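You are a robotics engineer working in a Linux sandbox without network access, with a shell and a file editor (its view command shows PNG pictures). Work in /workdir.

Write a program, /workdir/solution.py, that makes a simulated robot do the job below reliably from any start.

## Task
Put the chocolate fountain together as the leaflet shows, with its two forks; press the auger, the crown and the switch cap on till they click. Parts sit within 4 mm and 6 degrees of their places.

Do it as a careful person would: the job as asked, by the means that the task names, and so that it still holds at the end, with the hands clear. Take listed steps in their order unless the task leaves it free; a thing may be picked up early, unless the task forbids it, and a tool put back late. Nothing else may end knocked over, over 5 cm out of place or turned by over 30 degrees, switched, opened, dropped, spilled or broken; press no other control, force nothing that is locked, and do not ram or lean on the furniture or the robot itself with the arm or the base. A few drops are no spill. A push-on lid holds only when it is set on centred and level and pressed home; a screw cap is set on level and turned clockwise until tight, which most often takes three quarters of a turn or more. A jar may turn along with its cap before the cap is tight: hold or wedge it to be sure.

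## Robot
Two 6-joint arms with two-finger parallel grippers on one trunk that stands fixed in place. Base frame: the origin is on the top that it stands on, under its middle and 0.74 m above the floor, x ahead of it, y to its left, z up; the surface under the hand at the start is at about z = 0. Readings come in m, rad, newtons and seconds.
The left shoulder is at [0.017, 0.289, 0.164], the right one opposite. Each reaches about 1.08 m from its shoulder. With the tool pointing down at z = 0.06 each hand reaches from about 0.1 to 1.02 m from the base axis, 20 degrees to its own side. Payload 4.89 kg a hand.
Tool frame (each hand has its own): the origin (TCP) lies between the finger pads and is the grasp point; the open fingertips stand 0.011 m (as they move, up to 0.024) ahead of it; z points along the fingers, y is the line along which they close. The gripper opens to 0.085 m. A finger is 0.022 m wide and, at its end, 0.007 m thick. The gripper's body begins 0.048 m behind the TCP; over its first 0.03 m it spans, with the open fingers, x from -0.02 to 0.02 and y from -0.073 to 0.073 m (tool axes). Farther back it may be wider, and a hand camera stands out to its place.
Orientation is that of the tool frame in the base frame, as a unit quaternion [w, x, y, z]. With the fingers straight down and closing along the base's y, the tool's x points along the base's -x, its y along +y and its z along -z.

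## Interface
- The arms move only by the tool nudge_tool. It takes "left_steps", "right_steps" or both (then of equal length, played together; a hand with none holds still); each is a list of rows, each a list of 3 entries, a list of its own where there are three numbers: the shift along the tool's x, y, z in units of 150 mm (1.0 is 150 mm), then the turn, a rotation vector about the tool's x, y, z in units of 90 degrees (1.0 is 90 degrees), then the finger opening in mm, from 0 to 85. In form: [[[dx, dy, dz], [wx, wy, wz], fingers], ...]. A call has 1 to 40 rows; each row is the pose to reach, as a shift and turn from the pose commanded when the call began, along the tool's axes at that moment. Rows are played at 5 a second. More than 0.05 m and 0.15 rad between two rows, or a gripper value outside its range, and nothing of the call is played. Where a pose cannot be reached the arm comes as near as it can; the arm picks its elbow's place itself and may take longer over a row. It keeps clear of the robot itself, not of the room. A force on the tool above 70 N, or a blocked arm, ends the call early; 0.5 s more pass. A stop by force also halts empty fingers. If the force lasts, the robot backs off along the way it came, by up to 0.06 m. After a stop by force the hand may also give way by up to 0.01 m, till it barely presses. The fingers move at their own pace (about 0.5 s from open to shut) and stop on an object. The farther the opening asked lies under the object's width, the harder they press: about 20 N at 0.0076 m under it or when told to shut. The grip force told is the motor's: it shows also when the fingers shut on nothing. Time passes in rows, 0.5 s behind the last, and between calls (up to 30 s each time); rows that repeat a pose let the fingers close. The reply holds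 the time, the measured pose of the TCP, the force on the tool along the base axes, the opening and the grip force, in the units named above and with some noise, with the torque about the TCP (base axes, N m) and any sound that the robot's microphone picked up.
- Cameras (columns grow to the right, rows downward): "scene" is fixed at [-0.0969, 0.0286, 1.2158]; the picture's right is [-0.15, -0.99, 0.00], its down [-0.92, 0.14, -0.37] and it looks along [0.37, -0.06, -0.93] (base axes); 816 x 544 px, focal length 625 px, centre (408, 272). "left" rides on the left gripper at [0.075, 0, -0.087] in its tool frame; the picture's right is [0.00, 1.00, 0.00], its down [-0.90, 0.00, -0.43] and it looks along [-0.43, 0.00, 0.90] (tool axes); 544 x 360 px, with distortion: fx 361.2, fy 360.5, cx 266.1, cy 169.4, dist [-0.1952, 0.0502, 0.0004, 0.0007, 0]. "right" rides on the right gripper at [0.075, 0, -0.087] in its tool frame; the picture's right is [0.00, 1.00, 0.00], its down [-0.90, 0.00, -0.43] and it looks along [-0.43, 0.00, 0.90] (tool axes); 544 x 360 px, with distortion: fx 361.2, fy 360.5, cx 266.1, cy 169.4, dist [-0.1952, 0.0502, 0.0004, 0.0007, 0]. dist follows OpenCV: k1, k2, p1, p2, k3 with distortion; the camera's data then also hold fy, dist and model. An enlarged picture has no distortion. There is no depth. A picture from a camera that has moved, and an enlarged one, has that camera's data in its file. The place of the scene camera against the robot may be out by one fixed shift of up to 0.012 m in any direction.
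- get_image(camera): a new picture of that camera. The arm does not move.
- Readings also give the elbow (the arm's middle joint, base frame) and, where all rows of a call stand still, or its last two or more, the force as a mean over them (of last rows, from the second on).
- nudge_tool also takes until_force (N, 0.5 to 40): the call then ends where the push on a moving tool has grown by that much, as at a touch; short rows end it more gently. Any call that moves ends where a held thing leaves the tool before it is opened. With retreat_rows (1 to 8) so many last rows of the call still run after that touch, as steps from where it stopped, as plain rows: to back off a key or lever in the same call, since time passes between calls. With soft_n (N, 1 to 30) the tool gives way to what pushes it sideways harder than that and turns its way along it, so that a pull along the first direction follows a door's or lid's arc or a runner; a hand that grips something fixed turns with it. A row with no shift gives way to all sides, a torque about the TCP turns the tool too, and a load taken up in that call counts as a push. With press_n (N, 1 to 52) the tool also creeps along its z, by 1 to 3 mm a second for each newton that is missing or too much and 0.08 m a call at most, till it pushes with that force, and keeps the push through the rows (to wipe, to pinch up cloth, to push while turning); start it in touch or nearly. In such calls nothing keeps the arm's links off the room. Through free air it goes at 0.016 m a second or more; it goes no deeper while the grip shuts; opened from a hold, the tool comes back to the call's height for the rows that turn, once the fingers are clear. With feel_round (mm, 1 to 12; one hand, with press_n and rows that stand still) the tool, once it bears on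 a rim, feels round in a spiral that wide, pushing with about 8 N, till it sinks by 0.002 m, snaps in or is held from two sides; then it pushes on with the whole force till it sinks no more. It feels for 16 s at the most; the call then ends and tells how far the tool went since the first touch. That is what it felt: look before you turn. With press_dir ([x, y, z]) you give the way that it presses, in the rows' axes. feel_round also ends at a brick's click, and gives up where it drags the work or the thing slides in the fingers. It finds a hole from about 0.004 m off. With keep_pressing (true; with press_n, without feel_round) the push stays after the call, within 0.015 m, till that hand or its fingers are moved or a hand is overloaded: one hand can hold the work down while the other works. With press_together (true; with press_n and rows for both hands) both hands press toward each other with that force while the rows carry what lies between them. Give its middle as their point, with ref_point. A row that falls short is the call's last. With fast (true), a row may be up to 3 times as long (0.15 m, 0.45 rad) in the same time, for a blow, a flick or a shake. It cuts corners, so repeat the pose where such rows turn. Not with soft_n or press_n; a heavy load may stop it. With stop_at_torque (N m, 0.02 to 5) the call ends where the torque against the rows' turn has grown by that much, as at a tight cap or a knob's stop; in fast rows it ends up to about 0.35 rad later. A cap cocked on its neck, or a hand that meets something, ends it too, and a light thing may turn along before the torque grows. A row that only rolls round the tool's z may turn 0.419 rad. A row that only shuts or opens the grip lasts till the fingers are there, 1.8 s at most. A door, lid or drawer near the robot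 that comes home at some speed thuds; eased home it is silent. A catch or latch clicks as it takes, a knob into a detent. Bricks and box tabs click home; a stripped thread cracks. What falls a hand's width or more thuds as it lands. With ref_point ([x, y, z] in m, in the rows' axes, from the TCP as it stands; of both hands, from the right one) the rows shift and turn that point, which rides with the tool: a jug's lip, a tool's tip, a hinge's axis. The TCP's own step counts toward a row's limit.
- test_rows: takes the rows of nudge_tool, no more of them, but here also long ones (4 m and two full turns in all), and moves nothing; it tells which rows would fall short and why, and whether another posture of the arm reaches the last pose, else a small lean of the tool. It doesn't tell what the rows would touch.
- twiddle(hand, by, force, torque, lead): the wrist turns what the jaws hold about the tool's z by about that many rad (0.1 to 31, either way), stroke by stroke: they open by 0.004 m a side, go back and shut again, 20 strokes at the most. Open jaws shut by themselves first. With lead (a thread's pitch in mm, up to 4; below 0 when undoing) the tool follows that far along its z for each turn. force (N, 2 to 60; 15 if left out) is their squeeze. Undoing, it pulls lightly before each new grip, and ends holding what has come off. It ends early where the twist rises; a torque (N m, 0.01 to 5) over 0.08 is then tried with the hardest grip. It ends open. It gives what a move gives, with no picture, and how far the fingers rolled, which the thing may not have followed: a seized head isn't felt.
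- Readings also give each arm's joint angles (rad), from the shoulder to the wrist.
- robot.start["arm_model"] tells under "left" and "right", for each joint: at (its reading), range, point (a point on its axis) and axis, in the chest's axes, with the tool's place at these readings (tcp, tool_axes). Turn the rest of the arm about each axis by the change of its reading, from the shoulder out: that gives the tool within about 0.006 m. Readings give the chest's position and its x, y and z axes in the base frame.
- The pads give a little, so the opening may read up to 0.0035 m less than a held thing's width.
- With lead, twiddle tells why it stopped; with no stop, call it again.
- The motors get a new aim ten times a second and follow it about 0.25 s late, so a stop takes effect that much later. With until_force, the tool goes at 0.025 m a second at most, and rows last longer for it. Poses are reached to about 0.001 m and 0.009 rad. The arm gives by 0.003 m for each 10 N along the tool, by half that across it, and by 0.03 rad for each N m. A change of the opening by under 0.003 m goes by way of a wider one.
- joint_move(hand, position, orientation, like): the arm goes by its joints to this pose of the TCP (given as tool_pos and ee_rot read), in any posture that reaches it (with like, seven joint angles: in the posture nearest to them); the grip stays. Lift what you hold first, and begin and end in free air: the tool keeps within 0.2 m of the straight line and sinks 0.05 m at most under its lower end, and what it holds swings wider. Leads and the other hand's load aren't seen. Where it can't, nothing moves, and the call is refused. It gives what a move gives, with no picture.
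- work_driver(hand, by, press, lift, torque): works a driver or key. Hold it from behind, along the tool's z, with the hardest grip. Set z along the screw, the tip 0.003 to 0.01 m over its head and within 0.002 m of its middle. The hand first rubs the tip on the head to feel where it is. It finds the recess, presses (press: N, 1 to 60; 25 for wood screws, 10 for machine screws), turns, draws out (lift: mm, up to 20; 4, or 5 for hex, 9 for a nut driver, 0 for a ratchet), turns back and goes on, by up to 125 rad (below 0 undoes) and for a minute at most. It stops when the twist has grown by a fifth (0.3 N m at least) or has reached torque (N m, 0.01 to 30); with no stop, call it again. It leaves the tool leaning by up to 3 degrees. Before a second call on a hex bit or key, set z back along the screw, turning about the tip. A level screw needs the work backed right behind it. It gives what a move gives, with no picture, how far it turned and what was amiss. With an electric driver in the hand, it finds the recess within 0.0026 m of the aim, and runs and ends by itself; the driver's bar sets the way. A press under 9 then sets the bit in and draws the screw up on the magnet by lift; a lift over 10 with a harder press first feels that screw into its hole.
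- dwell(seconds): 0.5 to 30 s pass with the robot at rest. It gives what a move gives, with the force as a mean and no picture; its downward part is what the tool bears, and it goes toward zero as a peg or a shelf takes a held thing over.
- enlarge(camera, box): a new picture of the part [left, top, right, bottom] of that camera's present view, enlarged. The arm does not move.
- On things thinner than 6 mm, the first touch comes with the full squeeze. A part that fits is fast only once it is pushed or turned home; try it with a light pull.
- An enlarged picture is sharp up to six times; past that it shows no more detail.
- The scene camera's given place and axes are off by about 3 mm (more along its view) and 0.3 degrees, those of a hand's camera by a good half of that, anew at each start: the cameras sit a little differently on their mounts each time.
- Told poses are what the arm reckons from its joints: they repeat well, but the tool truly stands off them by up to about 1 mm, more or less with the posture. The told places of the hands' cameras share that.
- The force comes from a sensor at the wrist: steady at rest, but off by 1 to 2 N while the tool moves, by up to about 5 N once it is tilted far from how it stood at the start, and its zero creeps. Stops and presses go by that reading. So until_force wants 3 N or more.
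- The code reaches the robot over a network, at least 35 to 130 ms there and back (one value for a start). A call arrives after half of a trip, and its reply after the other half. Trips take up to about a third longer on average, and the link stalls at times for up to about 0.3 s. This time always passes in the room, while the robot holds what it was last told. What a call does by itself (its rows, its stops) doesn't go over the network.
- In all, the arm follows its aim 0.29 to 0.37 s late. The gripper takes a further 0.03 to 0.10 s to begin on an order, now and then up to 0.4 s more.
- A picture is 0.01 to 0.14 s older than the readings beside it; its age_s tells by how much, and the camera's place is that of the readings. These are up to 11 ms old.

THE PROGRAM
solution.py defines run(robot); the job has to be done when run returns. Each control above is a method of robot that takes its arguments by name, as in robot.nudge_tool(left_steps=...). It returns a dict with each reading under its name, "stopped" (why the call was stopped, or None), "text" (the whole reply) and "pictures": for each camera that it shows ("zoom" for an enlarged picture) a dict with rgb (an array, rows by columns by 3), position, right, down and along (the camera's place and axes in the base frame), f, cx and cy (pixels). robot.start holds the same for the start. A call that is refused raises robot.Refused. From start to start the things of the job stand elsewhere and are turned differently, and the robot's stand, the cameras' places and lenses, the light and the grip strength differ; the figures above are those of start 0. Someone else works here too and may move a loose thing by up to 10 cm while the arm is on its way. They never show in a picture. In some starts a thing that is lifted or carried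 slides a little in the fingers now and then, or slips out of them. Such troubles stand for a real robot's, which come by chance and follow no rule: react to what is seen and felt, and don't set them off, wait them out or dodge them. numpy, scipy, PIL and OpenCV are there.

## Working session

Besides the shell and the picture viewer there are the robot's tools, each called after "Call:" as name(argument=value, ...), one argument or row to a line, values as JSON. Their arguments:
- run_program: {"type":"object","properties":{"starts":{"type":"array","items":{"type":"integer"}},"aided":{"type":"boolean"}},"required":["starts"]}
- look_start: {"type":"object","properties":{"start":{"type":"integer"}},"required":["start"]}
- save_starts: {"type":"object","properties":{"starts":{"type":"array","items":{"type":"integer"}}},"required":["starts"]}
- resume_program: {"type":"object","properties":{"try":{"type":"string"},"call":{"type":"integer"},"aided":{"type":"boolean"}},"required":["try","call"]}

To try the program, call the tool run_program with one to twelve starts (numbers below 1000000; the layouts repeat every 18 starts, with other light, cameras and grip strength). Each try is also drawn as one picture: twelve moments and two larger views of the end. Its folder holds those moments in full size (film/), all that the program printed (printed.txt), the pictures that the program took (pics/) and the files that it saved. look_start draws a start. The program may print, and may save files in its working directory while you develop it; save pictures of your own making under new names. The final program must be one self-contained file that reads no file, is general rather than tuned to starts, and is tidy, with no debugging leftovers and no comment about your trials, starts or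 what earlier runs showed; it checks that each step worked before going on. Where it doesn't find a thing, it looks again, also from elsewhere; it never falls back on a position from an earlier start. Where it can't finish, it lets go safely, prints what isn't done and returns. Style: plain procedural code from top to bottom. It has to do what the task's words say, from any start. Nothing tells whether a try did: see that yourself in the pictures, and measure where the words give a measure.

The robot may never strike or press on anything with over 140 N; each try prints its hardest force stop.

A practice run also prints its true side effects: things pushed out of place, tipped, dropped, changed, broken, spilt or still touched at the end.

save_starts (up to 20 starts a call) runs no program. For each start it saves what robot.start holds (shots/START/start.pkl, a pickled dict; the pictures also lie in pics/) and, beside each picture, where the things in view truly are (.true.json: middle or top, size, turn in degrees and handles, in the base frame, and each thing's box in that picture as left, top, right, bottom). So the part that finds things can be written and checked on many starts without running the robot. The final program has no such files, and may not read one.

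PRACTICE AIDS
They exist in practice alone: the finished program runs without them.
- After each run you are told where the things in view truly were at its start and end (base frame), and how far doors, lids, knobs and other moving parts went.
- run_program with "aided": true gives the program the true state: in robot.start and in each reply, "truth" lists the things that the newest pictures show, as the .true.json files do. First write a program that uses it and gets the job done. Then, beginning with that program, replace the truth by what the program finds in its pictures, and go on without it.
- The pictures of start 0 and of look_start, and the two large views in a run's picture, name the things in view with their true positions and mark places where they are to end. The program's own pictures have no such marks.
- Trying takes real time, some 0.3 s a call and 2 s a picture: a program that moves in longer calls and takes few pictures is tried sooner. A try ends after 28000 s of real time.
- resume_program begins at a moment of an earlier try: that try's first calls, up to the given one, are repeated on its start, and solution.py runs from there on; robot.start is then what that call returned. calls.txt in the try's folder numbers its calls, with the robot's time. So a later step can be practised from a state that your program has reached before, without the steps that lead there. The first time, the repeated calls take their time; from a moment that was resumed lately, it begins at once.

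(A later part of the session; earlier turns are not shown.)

View /workdir/tmp/m1.png

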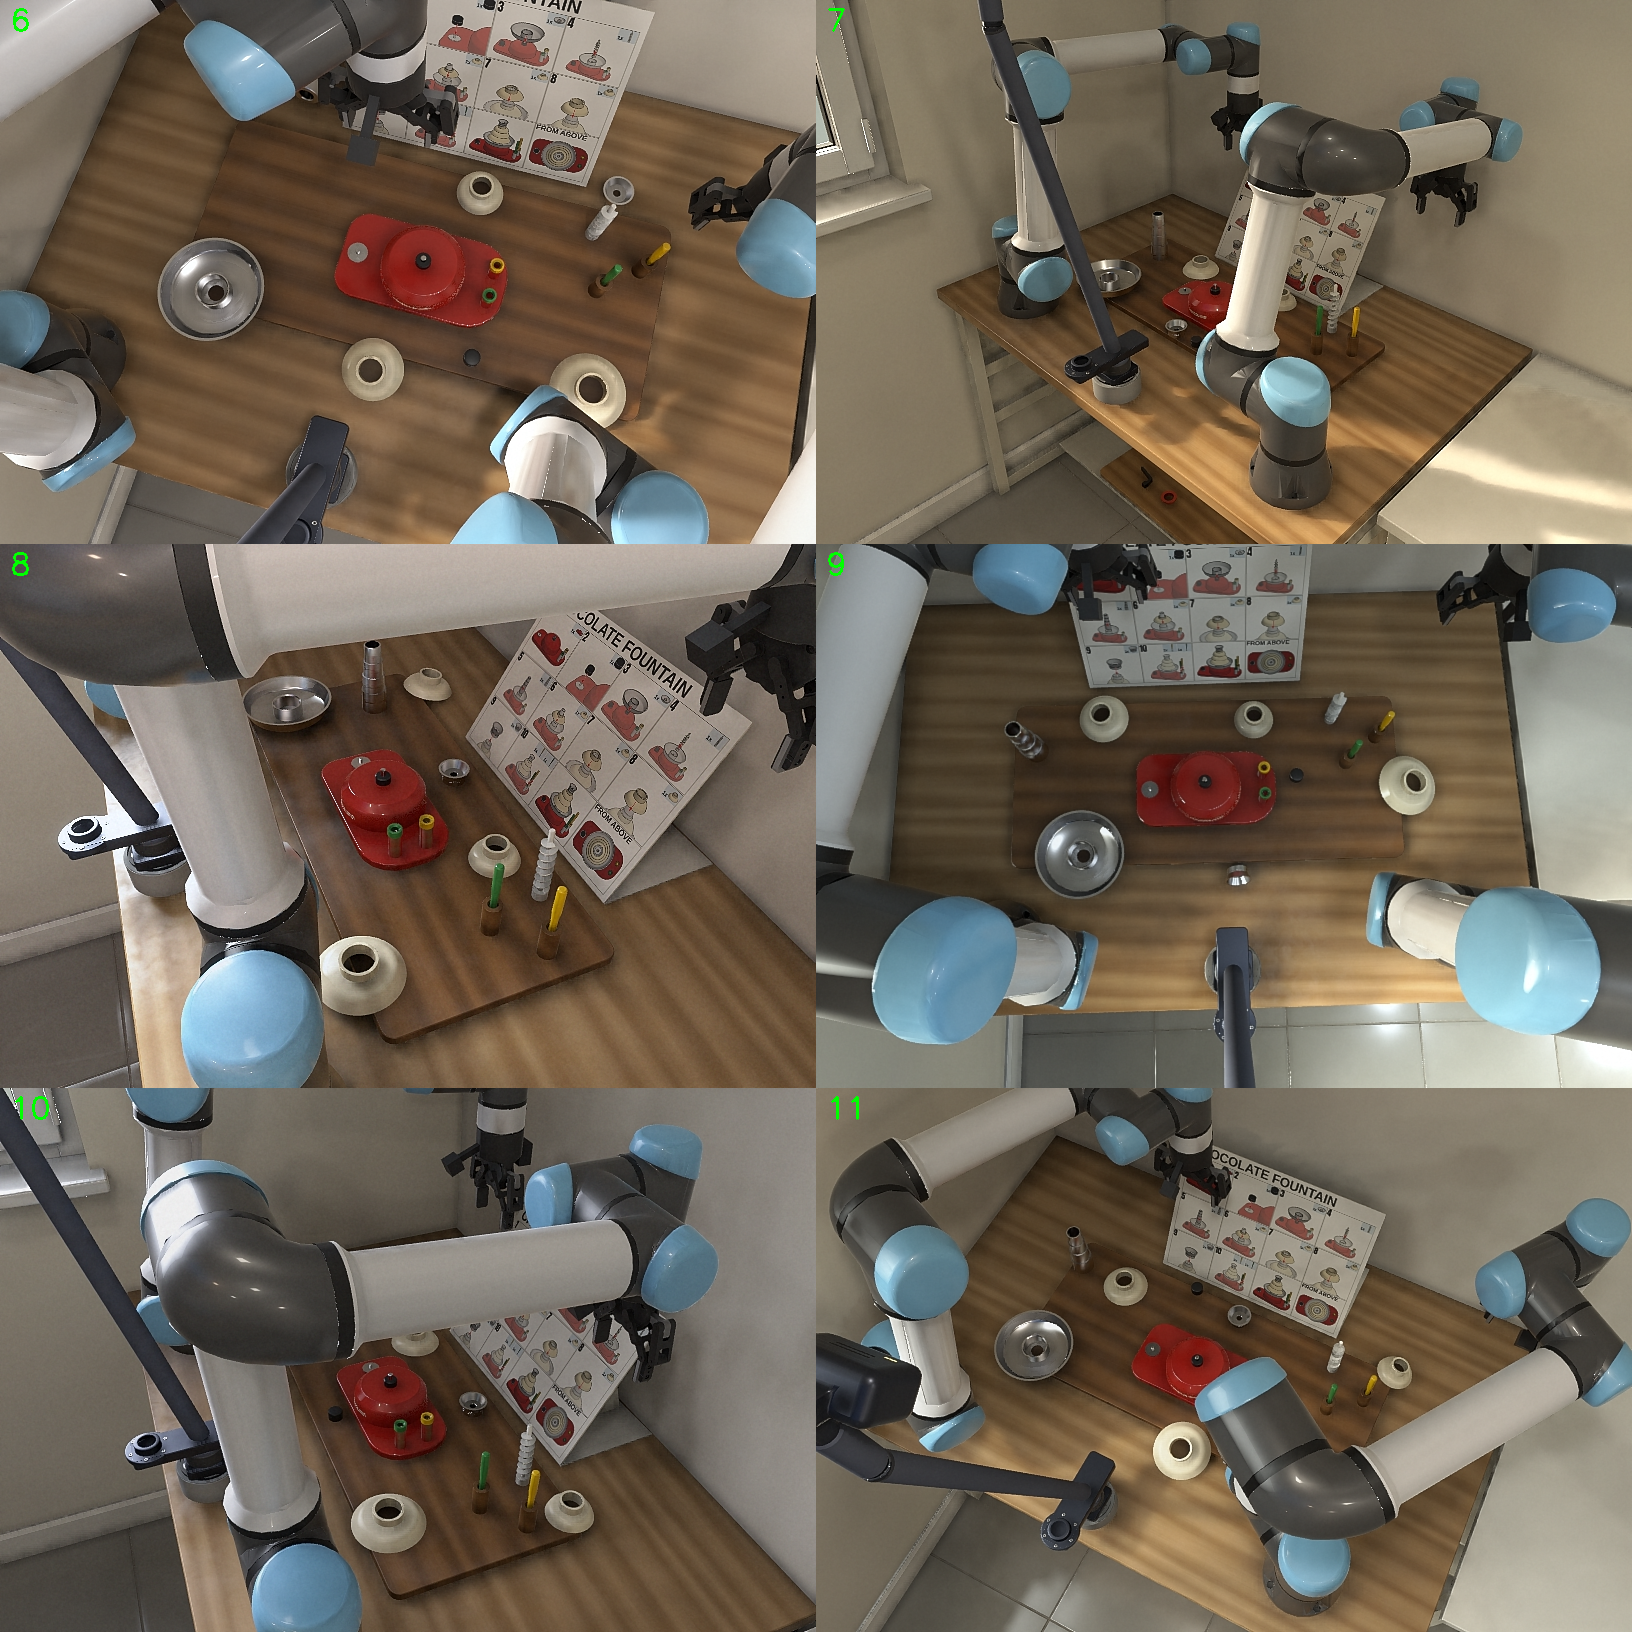

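View /workdir/tmp/m2.png

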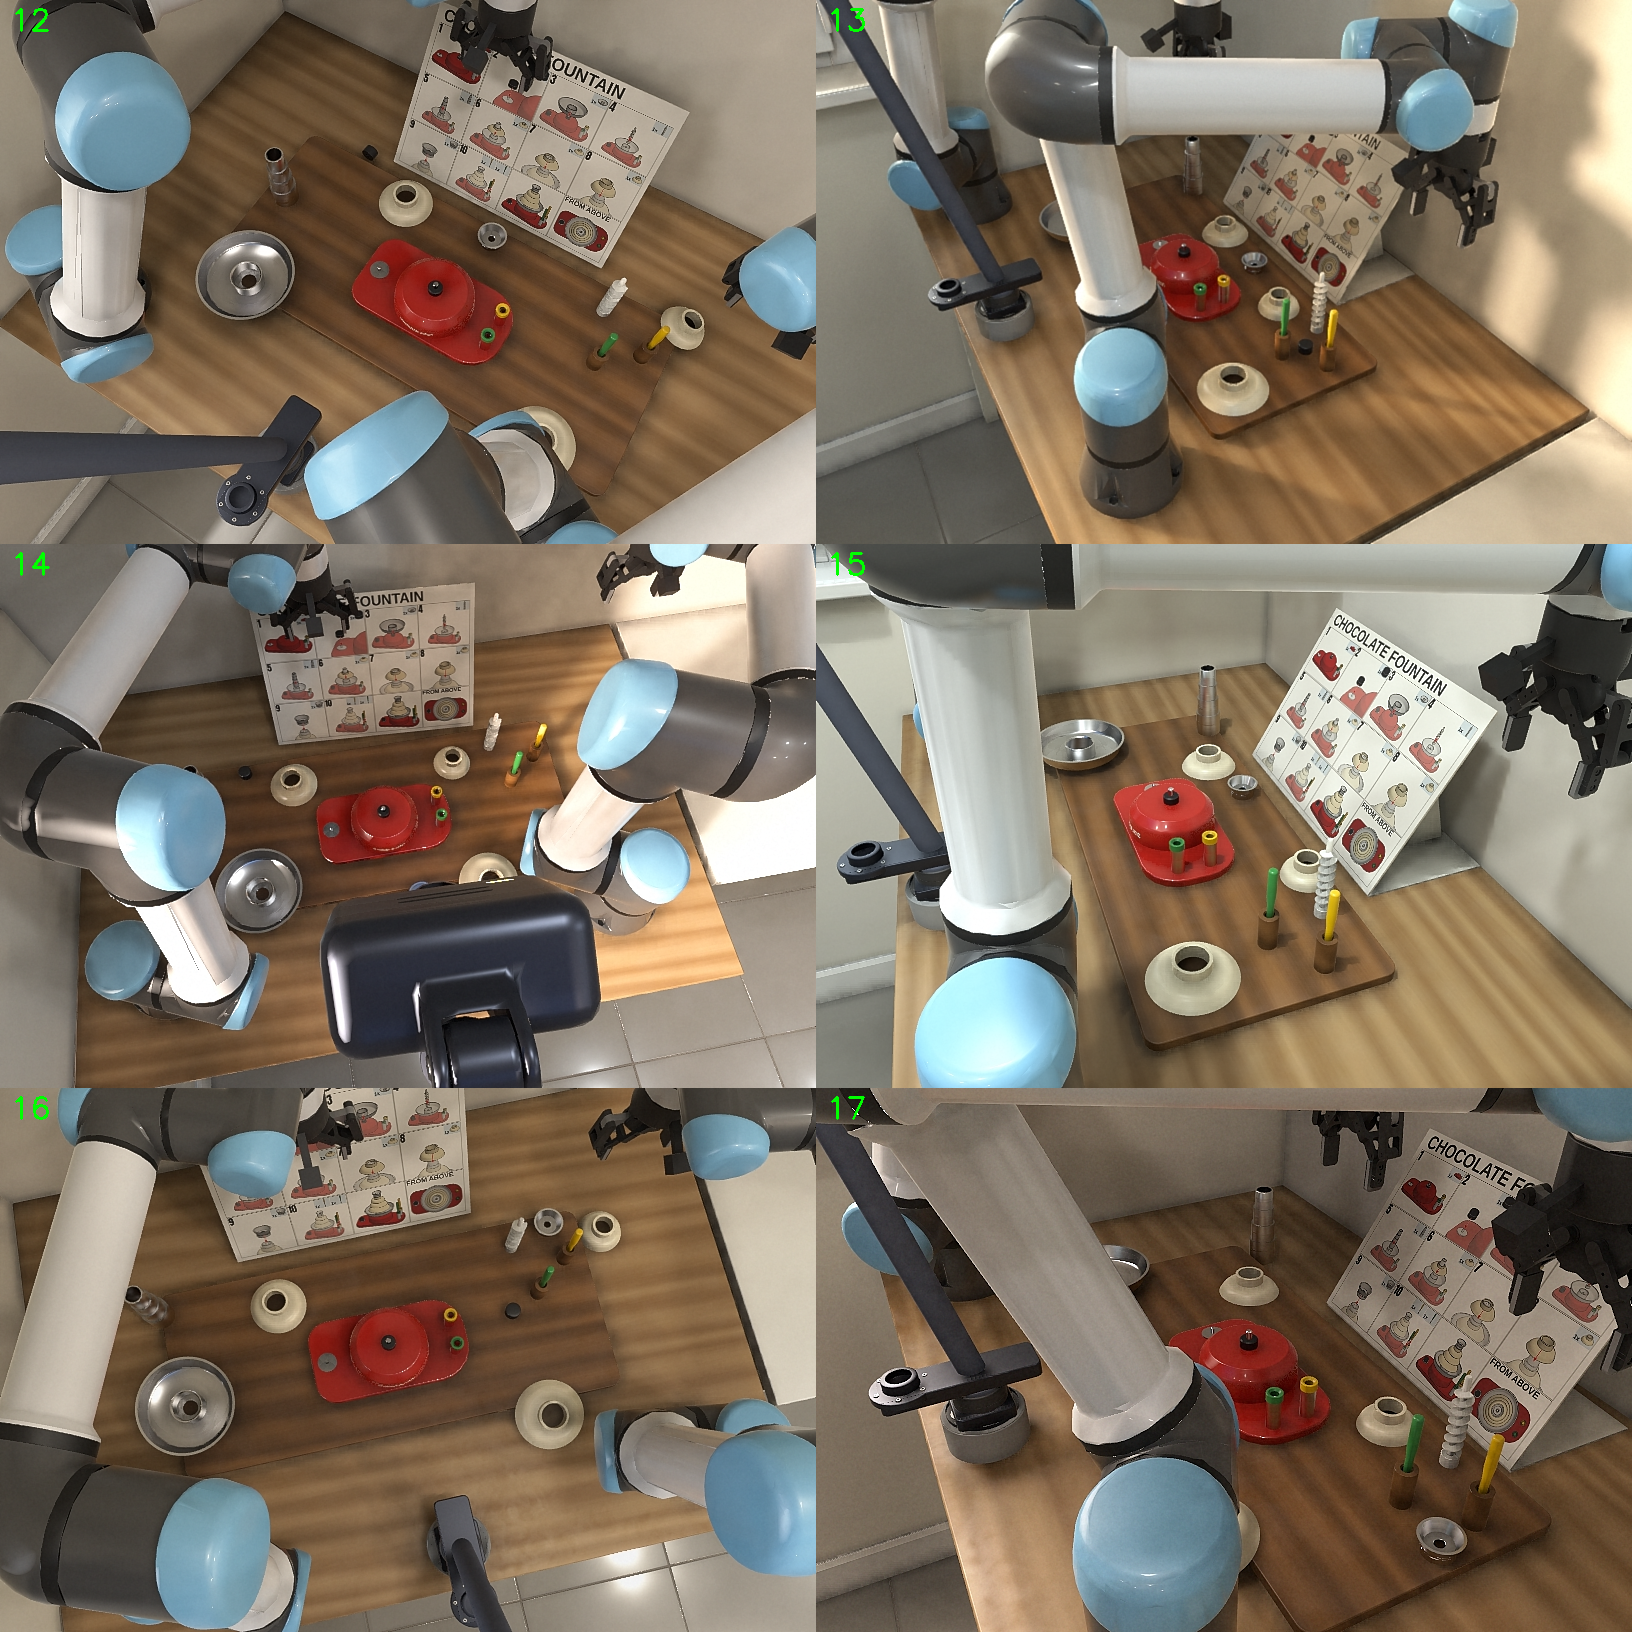

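```bash
cd /workdir; cat > tmp/tab.py <<'E'
import json,glob,sys,collections,pickle
T=collections.defaultdict(list)
starts=[int(a) for a in sys.argv[1:]] or range(18)
for s in starts:
    seen={}
    for c in ['scene','left','right']:
        for t in json.load(open(f'shots/{s}/pics/000_{c}.true.json'))['things']:
            seen[(t['name'],tuple(t['centre']))]=t
    for t in seen.values(): T[t['name']].append((s,t))
for n,l in T.items():
    print(n)
    for s,t in l: print('  ',s,t['centre'],t['size'],'yaw',t['yaw'],'tilt',t['tilt'],t['foot_top_z'],{k:v for k,v in t.items() if k not in('name','centre','size','yaw','tilt','foot_top_z','box')})
for s in starts:
    d=pickle.load(open(f'shots/{s}/start.pkl','rb'))
    print(s,d['left_tool_pos'],d['right_tool_pos'],d['chest position'],d['chest axes'][0],d['pictures']['scene']['position'],d['pictures']['scene']['f'],d['pictures']['left']['f'],d['pictures']['left']['dist'], d['arm_model']['left']['point'][0], d['arm_model']['right']['point'][0])
E
python3 tmp/tab.py
```

```text
fountain basin
   0 [0.246, 0.383, 0.032] [0.163, 0.163, 0.034] yaw 72.0 tilt 0 [0.015, 0.049] {}
   1 [0.239, 0.285, 0.032] [0.163, 0.163, 0.034] yaw 175.0 tilt 0 [0.015, 0.049] {}
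   2 [0.262, 0.273, 0.032] [0.163, 0.163, 0.034] yaw 175.0 tilt 0 [0.015, 0.049] {}
   3 [0.342, 0.388, 0.032] [0.163, 0.163, 0.034] yaw -93.0 tilt 0 [0.015, 0.049] {}
   4 [0.246, 0.367, 0.032] [0.163, 0.163, 0.034] yaw 164.0 tilt 0 [0.015, 0.049] {}
   5 [0.25, 0.357, 0.032] [0.163, 0.163, 0.034] yaw -120.0 tilt 0 [0.015, 0.049] {}
   6 [0.213, 0.242, 0.032] [0.163, 0.163, 0.034] yaw -43.0 tilt 0 [0.015, 0.049] {}
   7 [0.232, 0.316, 0.032] [0.163, 0.163, 0.034] yaw 10.0 tilt 0 [0.015, 0.049] {}
   8 [0.263, 0.299, 0.032] [0.163, 0.163, 0.034] yaw 160.0 tilt 0 [0.015, 0.049] {}
   9 [0.212, 0.272, 0.032] [0.163, 0.163, 0.034] yaw 179.0 tilt 0 [0.015, 0.049] {}
   11 [0.226, 0.265, 0.032] [0.163, 0.163, 0.034] yaw -64.0 tilt 0 [0.015, 0.049] {}
   12 [0.205, 0.225, 0.032] [0.163, 0.163, 0.034] yaw 95.0 tilt 0 [0.015, 0.049] {}
   13 [0.222, 0.206, 0.032] [0.163, 0.163, 0.034] yaw -130.0 tilt 0 [0.015, 0.049] {}
   14 [0.181, 0.243, 0.032] [0.163, 0.163, 0.034] yaw -69.0 tilt 0 [0.015, 0.049] {}
   15 [0.243, 0.323, 0.032] [0.163, 0.163, 0.034] yaw -157.0 tilt 0 [0.015, 0.049] {}
   16 [0.309, 0.384, 0.032] [0.163, 0.163, 0.034] yaw -98.0 tilt 0 [0.015, 0.049] {}
   17 [0.243, 0.276, 0.032] [0.163, 0.163, 0.034] yaw 18.0 tilt 0 [0.015, 0.049] {}
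fountain tower
   0 [0.451, 0.316, 0.08] [0.045, 0.045, 0.13] yaw -111.0 tilt 0 [0.015, 0.145] {}
   1 [0.458, 0.287, 0.08] [0.045, 0.045, 0.13] yaw -80.0 tilt 0 [0.015, 0.145] {}
   2 [0.477, 0.382, 0.08] [0.045, 0.045, 0.13] yaw -124.0 tilt 0 [0.015, 0.145] {}
   3 [0.479, 0.378, 0.08] [0.045, 0.045, 0.13] yaw 17.0 tilt 0 [0.015, 0.145] {}
   4 [0.443, 0.581, 0.02] [0.045, 0.045, 0.13] yaw 175.0 tilt 95 [-0.016, 0.057] {}
   5 [-0.002, 0.176, 0.02] [0.045, 0.045, 0.13] yaw -91.0 tilt 95 [-0.016, 0.057] {}
   6 [0.641, 0.209, 0.02] [0.045, 0.045, 0.13] yaw 82.0 tilt 95 [-0.016, 0.057] {}
   7 [0.423, 0.34, 0.08] [0.045, 0.045, 0.13] yaw -109.0 tilt 0 [0.015, 0.145] {}
   8 [0.418, 0.262, 0.08] [0.045, 0.045, 0.13] yaw 144.0 tilt 0 [0.015, 0.145] {}
   9 [0.419, 0.366, 0.08] [0.045, 0.045, 0.13] yaw -18.0 tilt 0 [0.015, 0.145] {}
   10 [0.648, 0.316, 0.02] [0.045, 0.045, 0.13] yaw 92.0 tilt 95 [-0.016, 0.057] {}
   11 [0.451, 0.286, 0.08] [0.045, 0.045, 0.13] yaw 28.0 tilt 0 [0.015, 0.145] {}
   12 [0.374, 0.27, 0.08] [0.045, 0.045, 0.13] yaw -68.0 tilt 0 [0.015, 0.145] {}
   13 [0.501, 0.224, 0.08] [0.045, 0.045, 0.13] yaw -113.0 tilt 0 [0.015, 0.145] {}
   14 [0.395, 0.33, 0.08] [0.045, 0.045, 0.13] yaw -103.0 tilt 0 [0.015, 0.145] {}
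   15 [0.494, 0.336, 0.08] [0.045, 0.045, 0.13] yaw -52.0 tilt 0 [0.015, 0.145] {}
   16 [0.477, 0.408, 0.08] [0.045, 0.045, 0.13] yaw -115.0 tilt 0 [0.015, 0.145] {}
   17 [0.537, 0.264, 0.065] [0.045, 0.045, 0.13] yaw 75.0 tilt 0 [0.0, 0.13] {}
large tier
   0 [0.138, -0.181, 0.03] [0.117, 0.115, 0.032] yaw -101.0 tilt 14 [-0.002, 0.062] {}
   1 [0.263, -0.255, 0.031] [0.117, 0.115, 0.032] yaw 33.0 tilt 0 [0.015, 0.047] {}
   2 [0.231, -0.243, 0.031] [0.117, 0.115, 0.032] yaw 171.0 tilt 0 [0.015, 0.047] {}
   3 [0.259, -0.252, 0.031] [0.117, 0.115, 0.032] yaw 98.0 tilt 0 [0.015, 0.047] {}
   4 [0.273, -0.207, 0.031] [0.117, 0.115, 0.032] yaw 46.0 tilt 0 [0.015, 0.047] {}
   5 [0.123, 0.051, 0.027] [0.117, 0.115, 0.032] yaw -102.0 tilt 11 [-0.002, 0.057] {}
   6 [0.22, -0.349, 0.031] [0.117, 0.115, 0.032] yaw -29.0 tilt 0 [0.015, 0.047] {}
   8 [0.197, -0.281, 0.031] [0.117, 0.115, 0.032] yaw -20.0 tilt 0 [0.015, 0.047] {}
   9 [0.331, -0.35, 0.027] [0.117, 0.115, 0.032] yaw 81.0 tilt 12 [-0.002, 0.056] {}
   10 [0.236, -0.203, 0.031] [0.117, 0.115, 0.032] yaw -34.0 tilt 0 [0.015, 0.047] {}
   11 [0.168, -0.107, 0.027] [0.117, 0.115, 0.032] yaw -93.0 tilt 11 [0.0, 0.054] {}
   12 [0.217, -0.311, 0.031] [0.117, 0.115, 0.032] yaw 150.0 tilt 0 [0.015, 0.047] {}
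   13 [0.267, -0.356, 0.031] [0.117, 0.115, 0.032] yaw -42.0 tilt 0 [0.015, 0.047] {}
   14 [0.125, -0.188, 0.028] [0.117, 0.115, 0.032] yaw -4.0 tilt 12 [-0.001, 0.056] {}
   15 [0.271, -0.251, 0.031] [0.117, 0.115, 0.032] yaw 26.0 tilt 0 [0.015, 0.047] {}
   16 [0.167, -0.198, 0.026] [0.117, 0.115, 0.032] yaw 144.0 tilt 11 [-0.004, 0.057] {}
   17 [0.162, -0.276, 0.026] [0.117, 0.115, 0.032] yaw -118.0 tilt 10 [-0.004, 0.055] {}
middle tier
   0 [0.419, 0.172, 0.031] [0.097, 0.095, 0.032] yaw -87.0 tilt 0 [0.015, 0.047] {}
   1 [0.47, 0.174, 0.031] [0.097, 0.095, 0.032] yaw 90.0 tilt 0 [0.015, 0.047] {}
   2 [0.473, 0.226, 0.031] [0.097, 0.095, 0.032] yaw 172.0 tilt 0 [0.015, 0.047] {}
   3 [0.451, 0.21, 0.031] [0.097, 0.095, 0.032] yaw -90.0 tilt 0 [0.015, 0.047] {}
   4 [0.451, 0.26, 0.031] [0.097, 0.095, 0.032] yaw -90.0 tilt 0 [0.015, 0.047] {}
   5 [0.502, 0.327, 0.024] [0.097, 0.095, 0.032] yaw -87.0 tilt 10 [0.0, 0.049] {}
   6 [0.162, -0.027, 0.025] [0.097, 0.095, 0.032] yaw 25.0 tilt 11 [-0.003, 0.053] {}
   7 [0.451, 0.21, 0.031] [0.097, 0.095, 0.032] yaw -90.0 tilt 0 [0.015, 0.047] {}
   8 [0.544, 0.294, 0.025] [0.097, 0.095, 0.032] yaw -130.0 tilt 11 [-0.004, 0.054] {}
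   9 [0.482, 0.237, 0.031] [0.097, 0.095, 0.032] yaw -91.0 tilt 0 [0.015, 0.047] {}
   10 [0.451, 0.21, 0.031] [0.097, 0.095, 0.032] yaw -90.0 tilt 0 [0.015, 0.047] {}
   11 [0.446, 0.177, 0.031] [0.097, 0.095, 0.032] yaw 10.0 tilt 0 [0.015, 0.047] {}
   12 [0.474, 0.081, 0.031] [0.097, 0.095, 0.032] yaw 10.0 tilt 0 [0.015, 0.047] {}
   13 [0.476, 0.036, 0.031] [0.097, 0.095, 0.032] yaw -100.0 tilt 0 [0.015, 0.047] {}
   14 [0.401, 0.16, 0.031] [0.097, 0.095, 0.032] yaw -90.0 tilt 0 [0.015, 0.047] {}
   15 [0.451, 0.21, 0.031] [0.097, 0.095, 0.032] yaw -90.0 tilt 0 [0.015, 0.047] {}
   16 [0.451, 0.21, 0.031] [0.097, 0.095, 0.032] yaw -90.0 tilt 0 [0.015, 0.047] {}
   17 [0.451, 0.153, 0.031] [0.097, 0.095, 0.032] yaw 110.0 tilt 0 [0.015, 0.047] {}
small tier
   0 [0.304, -0.35, 0.026] [0.077, 0.075, 0.032] yaw 58.0 tilt 16 [-0.004, 0.056] {}
   1 [0.557, -0.249, 0.016] [0.077, 0.075, 0.032] yaw 43.0 tilt 0 [0.0, 0.032] {}
   2 [0.443, -0.12, 0.031] [0.077, 0.075, 0.032] yaw -90.0 tilt 0 [0.015, 0.047] {}
   3 [0.514, -0.332, 0.025] [0.077, 0.075, 0.032] yaw 174.0 tilt 14 [-0.004, 0.053] {}
   4 [0.556, -0.187, 0.016] [0.077, 0.075, 0.032] yaw 100.0 tilt 0 [0.0, 0.032] {}
   5 [0.268, -0.298, 0.031] [0.077, 0.075, 0.032] yaw -90.0 tilt 0 [0.015, 0.047] {}
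   6 [0.488, -0.115, 0.031] [0.077, 0.075, 0.032] yaw 178.0 tilt 0 [0.015, 0.047] {}
   7 [0.477, -0.044, 0.031] [0.077, 0.075, 0.032] yaw -149.0 tilt 0 [0.015, 0.047] {}
   8 [0.443, -0.17, 0.031] [0.077, 0.075, 0.032] yaw -90.0 tilt 0 [0.015, 0.047] {}
   9 [0.471, -0.056, 0.031] [0.077, 0.075, 0.032] yaw -30.0 tilt 0 [0.015, 0.047] {}
   10 [0.503, -0.292, 0.031] [0.077, 0.075, 0.032] yaw 106.0 tilt 0 [0.015, 0.047] {}
   11 [0.522, -0.427, 0.025] [0.077, 0.075, 0.032] yaw 121.0 tilt 14 [-0.003, 0.052] {}
   12 [0.514, -0.431, 0.025] [0.077, 0.075, 0.032] yaw -131.0 tilt 14 [-0.001, 0.05] {}
   13 [0.443, -0.22, 0.031] [0.077, 0.075, 0.032] yaw -90.0 tilt 0 [0.015, 0.047] {}
   14 [0.393, -0.17, 0.031] [0.077, 0.075, 0.032] yaw -90.0 tilt 0 [0.015, 0.047] {}
   15 [0.483, -0.125, 0.031] [0.077, 0.075, 0.032] yaw 171.0 tilt 0 [0.015, 0.047] {}
   16 [0.467, -0.369, 0.016] [0.077, 0.075, 0.032] yaw 108.0 tilt 0 [0.0, 0.032] {}
   17 [0.443, -0.22, 0.031] [0.077, 0.075, 0.032] yaw -90.0 tilt 0 [0.015, 0.047] {}
dipping fork
   0 [0.329, -0.23, 0.075] [0.012, 0.012, 0.12] yaw -90.0 tilt 1 [0.015, 0.135] {}
   0 [0.379, -0.29, 0.075] [0.012, 0.012, 0.12] yaw -90.0 tilt 1 [0.015, 0.135] {}
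   1 [0.379, -0.23, 0.075] [0.012, 0.012, 0.12] yaw -90.0 tilt 1 [0.015, 0.135] {}
   1 [0.429, -0.29, 0.075] [0.012, 0.012, 0.12] yaw -90.0 tilt 1 [0.015, 0.135] {}
   2 [0.379, -0.23, 0.075] [0.012, 0.012, 0.12] yaw -90.0 tilt 1 [0.015, 0.135] {}
   2 [0.429, -0.29, 0.075] [0.012, 0.012, 0.12] yaw -90.0 tilt 1 [0.015, 0.135] {}
   3 [0.379, -0.23, 0.075] [0.012, 0.012, 0.12] yaw -90.0 tilt 1 [0.015, 0.135] {}
   3 [0.429, -0.29, 0.075] [0.012, 0.012, 0.12] yaw -90.0 tilt 1 [0.015, 0.135] {}
   4 [0.379, -0.18, 0.075] [0.012, 0.012, 0.12] yaw -90.0 tilt 1 [0.015, 0.135] {}
   4 [0.429, -0.24, 0.075] [0.012, 0.012, 0.12] yaw -90.0 tilt 1 [0.015, 0.135] {}
   5 [0.329, -0.23, 0.075] [0.012, 0.012, 0.12] yaw -90.0 tilt 1 [0.015, 0.135] {}
   5 [0.379, -0.29, 0.075] [0.012, 0.012, 0.12] yaw -90.0 tilt 1 [0.015, 0.135] {}
   6 [0.379, -0.33, 0.075] [0.012, 0.012, 0.12] yaw -90.0 tilt 1 [0.015, 0.135] {}
   6 [0.429, -0.39, 0.075] [0.012, 0.012, 0.12] yaw -90.0 tilt 1 [0.015, 0.135] {}
   7 [0.379, -0.23, 0.075] [0.012, 0.012, 0.12] yaw -90.0 tilt 1 [0.015, 0.135] {}
   7 [0.429, -0.29, 0.075] [0.012, 0.012, 0.12] yaw -90.0 tilt 1 [0.015, 0.135] {}
   8 [0.379, -0.28, 0.075] [0.012, 0.012, 0.12] yaw -90.0 tilt 1 [0.015, 0.135] {}
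   8 [0.429, -0.34, 0.075] [0.012, 0.012, 0.12] yaw -90.0 tilt 1 [0.015, 0.135] {}
   9 [0.379, -0.23, 0.075] [0.012, 0.012, 0.12] yaw -90.0 tilt 1 [0.015, 0.135] {}
   9 [0.429, -0.29, 0.075] [0.012, 0.012, 0.12] yaw -90.0 tilt 1 [0.015, 0.135] {}
   10 [0.379, -0.23, 0.075] [0.012, 0.012, 0.12] yaw -90.0 tilt 1 [0.015, 0.135] {}
   10 [0.429, -0.29, 0.075] [0.012, 0.012, 0.12] yaw -90.0 tilt 1 [0.015, 0.135] {}
   11 [0.379, -0.33, 0.075] [0.012, 0.012, 0.12] yaw -90.0 tilt 1 [0.015, 0.135] {}
   11 [0.429, -0.39, 0.075] [0.012, 0.012, 0.12] yaw -90.0 tilt 1 [0.015, 0.135] {}
   12 [0.379, -0.33, 0.075] [0.012, 0.012, 0.12] yaw -90.0 tilt 1 [0.015, 0.135] {}
   12 [0.429, -0.39, 0.075] [0.012, 0.012, 0.12] yaw -90.0 tilt 1 [0.015, 0.135] {}
   13 [0.379, -0.33, 0.075] [0.012, 0.012, 0.12] yaw -90.0 tilt 1 [0.015, 0.135] {}
   13 [0.43, -0.39, 0.075] [0.012, 0.012, 0.12] yaw -90.0 tilt 1 [0.015, 0.135] {}
   14 [0.329, -0.28, 0.075] [0.012, 0.012, 0.12] yaw -90.0 tilt 1 [0.015, 0.135] {}
   14 [0.379, -0.34, 0.075] [0.012, 0.012, 0.12] yaw -90.0 tilt 1 [0.015, 0.135] {}
   15 [0.379, -0.23, 0.075] [0.012, 0.012, 0.12] yaw -90.0 tilt 1 [0.015, 0.135] {}
   15 [0.429, -0.29, 0.075] [0.012, 0.012, 0.12] yaw -90.0 tilt 1 [0.015, 0.135] {}
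   16 [0.379, -0.23, 0.075] [0.012, 0.012, 0.12] yaw -90.0 tilt 1 [0.015, 0.135] {}
   16 [0.429, -0.29, 0.075] [0.012, 0.012, 0.12] yaw -90.0 tilt 1 [0.015, 0.135] {}
   17 [0.379, -0.33, 0.075] [0.012, 0.012, 0.12] yaw -90.0 tilt 1 [0.015, 0.135] {}
   17 [0.43, -0.39, 0.075] [0.012, 0.012, 0.12] yaw -90.0 tilt 1 [0.015, 0.135] {}
auger
   0 [0.418, -0.205, 0.078] [0.023, 0.022, 0.125] yaw -90.0 tilt 0 [0.015, 0.14] {}
   1 [0.468, -0.205, 0.078] [0.023, 0.022, 0.125] yaw -90.0 tilt 0 [0.015, 0.14] {}
   2 [0.468, -0.205, 0.078] [0.023, 0.022, 0.125] yaw -90.0 tilt 0 [0.015, 0.14] {}
   3 [0.468, -0.205, 0.078] [0.023, 0.022, 0.125] yaw -90.0 tilt 0 [0.015, 0.14] {}
   4 [0.468, -0.155, 0.078] [0.023, 0.022, 0.125] yaw -90.0 tilt 0 [0.015, 0.14] {}
   5 [0.418, -0.205, 0.078] [0.023, 0.022, 0.125] yaw -90.0 tilt 0 [0.015, 0.14] {}
   6 [0.468, -0.305, 0.078] [0.023, 0.022, 0.125] yaw -90.0 tilt 0 [0.015, 0.14] {}
   7 [0.468, -0.205, 0.078] [0.023, 0.022, 0.125] yaw -90.0 tilt 0 [0.015, 0.14] {}
   8 [0.468, -0.255, 0.078] [0.023, 0.022, 0.125] yaw -90.0 tilt 0 [0.015, 0.14] {}
   9 [0.468, -0.205, 0.078] [0.023, 0.022, 0.125] yaw -90.0 tilt 0 [0.015, 0.14] {}
   10 [0.468, -0.205, 0.078] [0.023, 0.022, 0.125] yaw -90.0 tilt 0 [0.015, 0.14] {}
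   11 [0.468, -0.305, 0.078] [0.023, 0.022, 0.125] yaw -90.0 tilt 0 [0.015, 0.14] {}
   12 [0.468, -0.305, 0.078] [0.023, 0.022, 0.125] yaw -90.0 tilt 0 [0.015, 0.14] {}
   13 [0.468, -0.305, 0.078] [0.023, 0.022, 0.125] yaw -90.0 tilt 0 [0.015, 0.14] {}
   14 [0.418, -0.255, 0.078] [0.023, 0.022, 0.125] yaw -90.0 tilt 0 [0.015, 0.14] {}
   15 [0.468, -0.205, 0.078] [0.023, 0.022, 0.125] yaw -90.0 tilt 0 [0.015, 0.14] {}
   16 [0.468, -0.205, 0.078] [0.023, 0.022, 0.125] yaw -90.0 tilt 0 [0.015, 0.14] {}
   17 [0.468, -0.305, 0.078] [0.023, 0.022, 0.125] yaw -90.0 tilt 0 [0.015, 0.14] {}
fountain crown
   0 [0.15, 0.016, 0.027] [0.051, 0.051, 0.023] yaw -169.0 tilt 0 [0.015, 0.038] {}
   1 [0.491, 0.015, 0.027] [0.051, 0.051, 0.023] yaw -14.0 tilt 0 [0.015, 0.038] {}
   2 [0.179, -0.088, 0.02] [0.051, 0.051, 0.023] yaw -108.0 tilt 33 [-0.007, 0.047] {}
   3 [0.483, -0.059, 0.027] [0.051, 0.051, 0.023] yaw 165.0 tilt 0 [0.015, 0.038] {}
   4 [0.482, 0.086, 0.027] [0.051, 0.051, 0.023] yaw 63.0 tilt 0 [0.015, 0.038] {}
   5 [0.443, -0.009, 0.027] [0.051, 0.051, 0.023] yaw 142.0 tilt 0 [0.015, 0.038] {}
   6 [0.55, -0.331, 0.012] [0.051, 0.051, 0.023] yaw 100.0 tilt 0 [0.0, 0.023] {}
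   7 [0.21, 0.044, 0.027] [0.051, 0.051, 0.023] yaw -94.0 tilt 0 [0.015, 0.038] {}
   8 [0.465, 0.016, 0.027] [0.051, 0.051, 0.023] yaw -105.0 tilt 0 [0.015, 0.038] {}
   9 [0.168, -0.015, 0.021] [0.051, 0.051, 0.023] yaw 84.0 tilt 74 [-0.016, 0.058] {}
   10 [0.468, -0.02, 0.027] [0.051, 0.051, 0.023] yaw -90.0 tilt 0 [0.015, 0.038] {}
   11 [0.482, -0.082, 0.027] [0.051, 0.051, 0.023] yaw -23.0 tilt 0 [0.015, 0.038] {}
   12 [0.485, -0.085, 0.027] [0.051, 0.051, 0.023] yaw 5.0 tilt 0 [0.015, 0.038] {}
   13 [0.465, -0.098, 0.027] [0.051, 0.051, 0.023] yaw 12.0 tilt 0 [0.015, 0.038] {}
   14 [0.13, -0.054, 0.02] [0.051, 0.051, 0.023] yaw -118.0 tilt 35 [-0.009, 0.05] {}
   15 [0.474, 0.103, 0.027] [0.051, 0.051, 0.023] yaw 96.0 tilt 0 [0.015, 0.038] {}
   16 [0.491, -0.275, 0.027] [0.051, 0.051, 0.023] yaw 77.0 tilt 0 [0.015, 0.038] {}
   17 [0.369, -0.403, 0.027] [0.051, 0.051, 0.023] yaw -78.0 tilt 0 [0.015, 0.038] {}
switch cap
   0 [0.307, -0.176, 0.024] [0.026, 0.026, 0.017] yaw -10.0 tilt 0 [0.015, 0.032] {}
   1 [0.369, -0.129, 0.024] [0.026, 0.026, 0.017] yaw -141.0 tilt 0 [0.015, 0.032] {}
   2 [0.51, -0.117, 0.024] [0.026, 0.026, 0.017] yaw 107.0 tilt 0 [0.015, 0.032] {}
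   3 [0.236, 0.235, 0.024] [0.026, 0.026, 0.017] yaw 144.0 tilt 0 [0.015, 0.032] {}
   4 [0.203, 0.067, 0.024] [0.026, 0.026, 0.017] yaw 83.0 tilt 0 [0.015, 0.032] {}
   5 [0.414, 0.144, 0.024] [0.026, 0.026, 0.017] yaw 113.0 tilt 0 [0.015, 0.032] {}
   6 [0.221, -0.168, 0.024] [0.026, 0.026, 0.017] yaw 23.0 tilt 0 [0.015, 0.032] {}
   7 [0.212, -0.019, 0.024] [0.026, 0.026, 0.017] yaw -159.0 tilt 0 [0.015, 0.032] {}
   9 [0.354, -0.133, 0.024] [0.026, 0.026, 0.017] yaw 97.0 tilt 0 [0.015, 0.032] {}
   10 [0.233, 0.055, 0.024] [0.026, 0.026, 0.017] yaw -62.0 tilt 0 [0.015, 0.032] {}
   11 [0.507, 0.032, 0.024] [0.026, 0.026, 0.017] yaw -165.0 tilt 0 [0.015, 0.032] {}
   12 [0.533, 0.194, 0.013] [0.026, 0.026, 0.017] yaw 90.0 tilt 87 [-0.005, 0.031] {}
   13 [0.42, -0.339, 0.024] [0.026, 0.026, 0.017] yaw 75.0 tilt 0 [0.015, 0.032] {}
   14 [0.442, 0.255, 0.024] [0.026, 0.026, 0.017] yaw 84.0 tilt 0 [0.015, 0.032] {}
   16 [0.354, -0.179, 0.024] [0.026, 0.026, 0.017] yaw 10.0 tilt 0 [0.015, 0.032] {}
fountain leaflet
   0 [0.597, 0.048, 0.133] [0.42, 0.193, 0.265] yaw -89.0 tilt 0 [0.0, 0.265] {}
   1 [0.641, 0.035, 0.133] [0.42, 0.193, 0.265] yaw -88.0 tilt 0 [0.0, 0.265] {}
   2 [0.646, 0.028, 0.133] [0.42, 0.193, 0.265] yaw -90.0 tilt 0 [0.0, 0.265] {}
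   3 [0.639, 0.12, 0.133] [0.42, 0.193, 0.265] yaw -93.0 tilt 0 [0.0, 0.265] {}
   4 [0.637, 0.088, 0.133] [0.42, 0.193, 0.265] yaw -89.0 tilt 0 [0.0, 0.265] {}
   5 [0.597, 0.023, 0.133] [0.42, 0.193, 0.265] yaw -91.0 tilt 0 [0.0, 0.265] {}
   6 [0.645, -0.07, 0.133] [0.42, 0.193, 0.265] yaw -90.0 tilt 0 [0.0, 0.265] {}
   7 [0.64, 0.04, 0.133] [0.42, 0.193, 0.265] yaw -90.0 tilt 0 [0.0, 0.265] {}
   8 [0.641, -0.082, 0.133] [0.42, 0.193, 0.265] yaw -89.0 tilt 0 [0.0, 0.265] {}
   9 [0.649, 0.059, 0.133] [0.42, 0.193, 0.265] yaw -90.0 tilt 0 [0.0, 0.265] {}
   10 [0.64, 0.024, 0.133] [0.42, 0.193, 0.265] yaw -88.0 tilt 0 [0.0, 0.265] {}
   11 [0.636, -0.074, 0.133] [0.42, 0.193, 0.265] yaw -90.0 tilt 0 [0.0, 0.265] {}
   12 [0.64, -0.06, 0.133] [0.42, 0.193, 0.265] yaw -90.0 tilt 0 [0.0, 0.265] {}
   13 [0.642, -0.044, 0.133] [0.42, 0.193, 0.265] yaw -89.0 tilt 0 [0.0, 0.265] {}
   14 [0.589, -0.032, 0.133] [0.42, 0.193, 0.265] yaw -94.0 tilt 0 [0.0, 0.265] {}
   15 [0.645, 0.027, 0.133] [0.42, 0.193, 0.265] yaw -89.0 tilt 0 [0.0, 0.265] {}
   16 [0.645, 0.057, 0.133] [0.42, 0.193, 0.265] yaw -90.0 tilt 0 [0.0, 0.265] {}
   17 [0.638, -0.135, 0.133] [0.42, 0.193, 0.265] yaw -93.0 tilt 0 [0.0, 0.265] {}
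fountain base
   0 [0.283, 0.04, 0.056] [0.264, 0.14, 0.081] yaw -90.0 tilt 0 [0.015, 0.096] {}
   1 [0.333, 0.04, 0.056] [0.264, 0.14, 0.081] yaw -90.0 tilt 0 [0.015, 0.096] {}
   2 [0.333, 0.04, 0.056] [0.264, 0.14, 0.081] yaw -90.0 tilt 0 [0.015, 0.096] {}
   3 [0.333, 0.04, 0.056] [0.264, 0.14, 0.081] yaw -90.0 tilt 0 [0.015, 0.096] {}
   4 [0.333, 0.09, 0.056] [0.264, 0.14, 0.081] yaw -90.0 tilt 0 [0.015, 0.096] {}
   5 [0.283, 0.04, 0.056] [0.264, 0.14, 0.081] yaw -90.0 tilt 0 [0.015, 0.096] {}
   6 [0.333, -0.06, 0.056] [0.264, 0.14, 0.081] yaw -90.0 tilt 0 [0.015, 0.096] {}
   7 [0.333, 0.04, 0.056] [0.264, 0.14, 0.081] yaw -90.0 tilt 0 [0.015, 0.096] {}
   8 [0.333, -0.01, 0.056] [0.264, 0.14, 0.081] yaw -90.0 tilt 0 [0.015, 0.096] {}
   9 [0.333, 0.04, 0.056] [0.264, 0.14, 0.081] yaw -90.0 tilt 0 [0.015, 0.096] {}
   10 [0.333, 0.04, 0.056] [0.264, 0.14, 0.081] yaw -90.0 tilt 0 [0.015, 0.096] {}
   11 [0.333, -0.06, 0.056] [0.264, 0.14, 0.081] yaw -90.0 tilt 0 [0.015, 0.096] {}
   12 [0.333, -0.06, 0.056] [0.264, 0.14, 0.081] yaw -90.0 tilt 0 [0.015, 0.096] {}
   13 [0.333, -0.06, 0.056] [0.264, 0.14, 0.081] yaw -90.0 tilt 0 [0.015, 0.096] {}
   14 [0.283, -0.01, 0.056] [0.264, 0.14, 0.081] yaw -90.0 tilt 0 [0.015, 0.096] {}
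   16 [0.333, 0.04, 0.056] [0.264, 0.14, 0.081] yaw -90.0 tilt 0 [0.015, 0.096] {}
   17 [0.333, -0.06, 0.056] [0.264, 0.14, 0.081] yaw -90.0 tilt 0 [0.015, 0.096] {}
walnut board
   0 [0.303, 0.04, 0.033] [0.74, 0.32, 0.065] yaw -90.0 tilt 0 [0.0, 0.065] {}
   1 [0.353, 0.04, 0.033] [0.74, 0.32, 0.065] yaw -90.0 tilt 0 [0.0, 0.065] {}
   2 [0.353, 0.04, 0.033] [0.74, 0.32, 0.065] yaw -90.0 tilt 0 [0.0, 0.065] {}
   3 [0.353, 0.04, 0.033] [0.74, 0.32, 0.065] yaw -90.0 tilt 0 [0.0, 0.065] {}
   4 [0.353, 0.09, 0.033] [0.74, 0.32, 0.065] yaw -90.0 tilt 0 [0.0, 0.065] {}
   6 [0.353, -0.06, 0.033] [0.74, 0.32, 0.065] yaw -90.0 tilt 0 [0.0, 0.065] {}
   7 [0.353, 0.04, 0.033] [0.74, 0.32, 0.065] yaw -90.0 tilt 0 [0.0, 0.065] {}
   8 [0.353, -0.01, 0.033] [0.74, 0.32, 0.065] yaw -90.0 tilt 0 [0.0, 0.065] {}
   9 [0.353, 0.04, 0.033] [0.74, 0.32, 0.065] yaw -90.0 tilt 0 [0.0, 0.065] {}
   10 [0.353, 0.04, 0.033] [0.74, 0.32, 0.065] yaw -90.0 tilt 0 [0.0, 0.065] {}
   11 [0.353, -0.06, 0.033] [0.74, 0.32, 0.065] yaw -90.0 tilt 0 [0.0, 0.065] {}
   12 [0.353, -0.06, 0.033] [0.74, 0.32, 0.065] yaw -90.0 tilt 0 [0.0, 0.065] {}
   13 [0.353, -0.06, 0.033] [0.74, 0.32, 0.065] yaw -90.0 tilt 0 [0.0, 0.065] {}
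   14 [0.303, -0.01, 0.033] [0.74, 0.32, 0.065] yaw -90.0 tilt 0 [0.0, 0.065] {}
   16 [0.353, 0.04, 0.033] [0.74, 0.32, 0.065] yaw -90.0 tilt 0 [0.0, 0.065] {}
   17 [0.353, -0.06, 0.033] [0.74, 0.32, 0.065] yaw -90.0 tilt 0 [0.0, 0.065] {}
0 [0.5486, 0.1179, 0.3249] [0.5967, -0.5246, 0.3346] [-0.0001, -0.0, 0.164] [1.0, 0.0004, 0.0] [-0.0969  0.0286  1.2158] 624.7 361.2 [-0.1952  0.0502  0.0004  0.0007  0.    ] [0.06, 0.42, 0.0] [0.06, -0.42, 0.0]
1 [0.5486, 0.1188, 0.2736] [0.6422, -0.4496, 0.3016] [0.0001, -0.0001, 0.164] [1.0, 0.0, 0.0] [-0.1303 -1.0674  0.9023] 747.3 361.2 [-0.1952  0.0502  0.0004  0.0007  0.    ] [0.06, 0.42, 0.0] [0.06, -0.42, 0.0]
2 [0.5555, 0.0785, 0.3576] [0.4759, -0.2984, 0.3648] [0.0, 0.0002, 0.1639] [1.0, 0.0004, 0.0] [ 0.0967 -0.6677  0.6722] 747.3 361.2 [-0.1952  0.0502  0.0004  0.0007  0.    ] [0.06, 0.42, 0.0] [0.06, -0.42, 0.0]
3 [0.4686, 0.0779, 0.3689] [0.5982, -0.4109, 0.3732] [0.0, 0.0, 0.164] [1.0, 0.0, 0.0] [-0.1811 -1.0131  0.9012] 747.3 361.2 [-0.1952  0.0502  0.0004  0.0007  0.    ] [0.06, 0.42, 0.0] [0.06, -0.42, 0.0]
4 [0.5391, 0.1553, 0.3702] [0.5041, -0.2462, 0.3717] [0.0001, 0.0, 0.164] [1.0, 0.0, 0.0] [ 0.0869 -0.3725  0.9782] 650.0 361.2 [-0.1952  0.0502  0.0004  0.0007  0.    ] [0.06, 0.42, 0.0] [0.06, -0.42, 0.0]
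5 [0.5393, 0.1559, 0.3732] [0.5464, -0.2346, 0.2956] [0.0001, -0.0001, 0.164] [1.0, 0.0, 0.0] [ 0.0034 -0.0357  1.0671] 480.1 361.2 [-0.1952  0.0502  0.0004  0.0007  0.    ] [0.06, 0.42, 0.0] [0.06, -0.42, 0.0]
6 [0.3886, -0.0001, 0.3739] [0.4172, -0.4283, 0.2751] [0.0, -0.0002, 0.1639] [1.0, 0.0004, 0.0] [ 0.0393 -0.1259  1.0715] 693.1 361.2 [-0.1952  0.0502  0.0004  0.0007  0.    ] [0.06, 0.42, 0.0] [0.06, -0.42, 0.0]
7 [0.5401, 0.1506, 0.3399] [0.6657, -0.3262, 0.2849] [0.0001, -0.0, 0.1639] [1.0, 0.0, 0.0] [-0.7325 -1.0072  1.0171] 747.3 361.2 [-0.1952  0.0502  0.0004  0.0007  0.    ] [0.06, 0.42, 0.0] [0.06, -0.42, 0.0]
8 [0.5414, 0.1469, 0.3202] [0.54, -0.4049, 0.3732] [0.0001, -0.0001, 0.164] [1.0, 0.0, 0.0] [ 0.0729 -0.7554  0.7372] 682.0 361.2 [-0.1952  0.0502  0.0004  0.0007  0.    ] [0.06, 0.42, 0.0] [0.06, -0.42, 0.0]
9 [0.5373, 0.1615, 0.352] [0.5171, -0.3749, 0.3054] [0.0001, 0.0, 0.164] [1.0, 0.0, 0.0] [0.0821 0.0138 1.0835] 571.5 361.2 [-0.1952  0.0502  0.0004  0.0007  0.    ] [0.06, 0.42, 0.0] [0.06, -0.42, 0.0]
10 [0.5506, 0.1083, 0.3337] [0.5343, -0.2912, 0.3206] [0.0, 0.0001, 0.1639] [1.0, 0.0, 0.0] [-0.0209 -0.9118  0.9191] 747.3 361.2 [-0.1952  0.0502  0.0004  0.0007  0.    ] [0.06, 0.42, 0.0] [0.06, -0.42, 0.0]
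11 [0.5579, 0.0576, 0.2913] [0.5027, -0.5607, 0.3737] [-0.0001, -0.0001, 0.1642] [1.0, 0.0004, 0.0] [-0.1998 -0.378   1.4424] 747.3 361.2 [-0.1952  0.0502  0.0004  0.0007  0.    ] [0.06, 0.42, 0.0] [0.06, -0.42, 0.0]
12 [0.5953, 0.0003, 0.2864] [0.4131, -0.4618, 0.3213] [-0.0003, 0.0001, 0.1638] [1.0, 0.0004, 0.0] [-0.0588 -0.2556  1.0806] 697.0 361.2 [-0.1952  0.0502  0.0004  0.0007  0.    ] [0.06, 0.42, 0.0] [0.06, -0.42, 0.0]
13 [0.3874, -0.0303, 0.3778] [0.516, -0.4887, 0.3301] [0.0001, 0.0001, 0.1639] [1.0, 0.0004, 0.0] [-0.1591 -1.0855  0.8925] 747.3 361.2 [-0.1952  0.0502  0.0004  0.0007  0.    ] [0.06, 0.42, 0.0] [0.06, -0.42, 0.0]
14 [0.5582, 0.0546, 0.2838] [0.5446, -0.5154, 0.2787] [0.0001, 0.0001, 0.164] [1.0, 0.0004, 0.0] [-0.1492  0.0249  1.1151] 592.3 361.2 [-0.1952  0.0502  0.0004  0.0007  0.    ] [0.06, 0.42, 0.0] [0.06, -0.42, 0.0]
15 [0.5986, 0.2579, 0.3568] [0.5929, -0.3733, 0.3205] [-0.0, 0.0002, 0.1641] [1.0, 0.0, 0.0] [ 0.1168 -0.7917  0.6492] 690.7 361.2 [-0.1952  0.0502  0.0004  0.0007  0.    ] [0.06, 0.42, 0.0] [0.06, -0.42, 0.0]
16 [0.5531, 0.0937, 0.3107] [0.493, -0.3519, 0.275] [0.0001, -0.0, 0.164] [1.0, 0.0004, 0.0] [0.0782 0.0613 1.1795] 702.9 361.2 [-0.1952  0.0502  0.0004  0.0007  0.    ] [0.06, 0.42, 0.0] [0.06, -0.42, 0.0]
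17 [0.4717, -0.0526, 0.2856] [0.3999, -0.4456, 0.3028] [0.0001, -0.0001, 0.164] [1.0, 0.0004, 0.0] [-0.0576 -0.767   0.6202] 745.3 361.2 [-0.1952  0.0502  0.0004  0.0007  0.    ] [0.06, 0.42, 0.0] [0.06, -0.42, 0.0]
```

Call:
look_start(
  start=2,
)

```text
time_s: 0.0
left_tool_pos: [0.5555, 0.0785, 0.3576]
left_ee_rot: [-0.001, 0.0, 1.0, 0.0]
left_force: [0.0, 0.0, 0.0]
left_ft_torque: [0.0, 0.0, 0.0]
left_opening: 0.0851
left_grasp_force: 0.1
left_joint angles: [0.379, 0.227, 0.0, 1.288, 1.515, 1.571, 0.379]
left_elbow: [0.146, 0.3783, 0.578]
right_tool_pos: [0.4759, -0.2984, 0.3648]
right_ee_rot: [0.001, 0.001, 1.0, 0.0]
right_force: [0.0, 0.0, 0.0]
right_ft_torque: [0.0, 0.0, 0.0]
right_opening: 0.0851
right_grasp_force: 0.0
right_joint angles: [-0.031, -0.188, 0.0, 1.695, 1.508, 1.569, -0.03]
right_elbow: [-0.019, -0.4111, 0.581]
chest position: [0.0, 0.0002, 0.1639]
chest axes: [[1.0, 0.0004, 0.0], [-0.0004, 1.0, 0.0], [0.0, 0.0, 1.0]]
pictures: runs/002_start2/pics/000_scene.png, runs/002_start2/pics/000_right.png, runs/002_start2/pics/000_left.png
```

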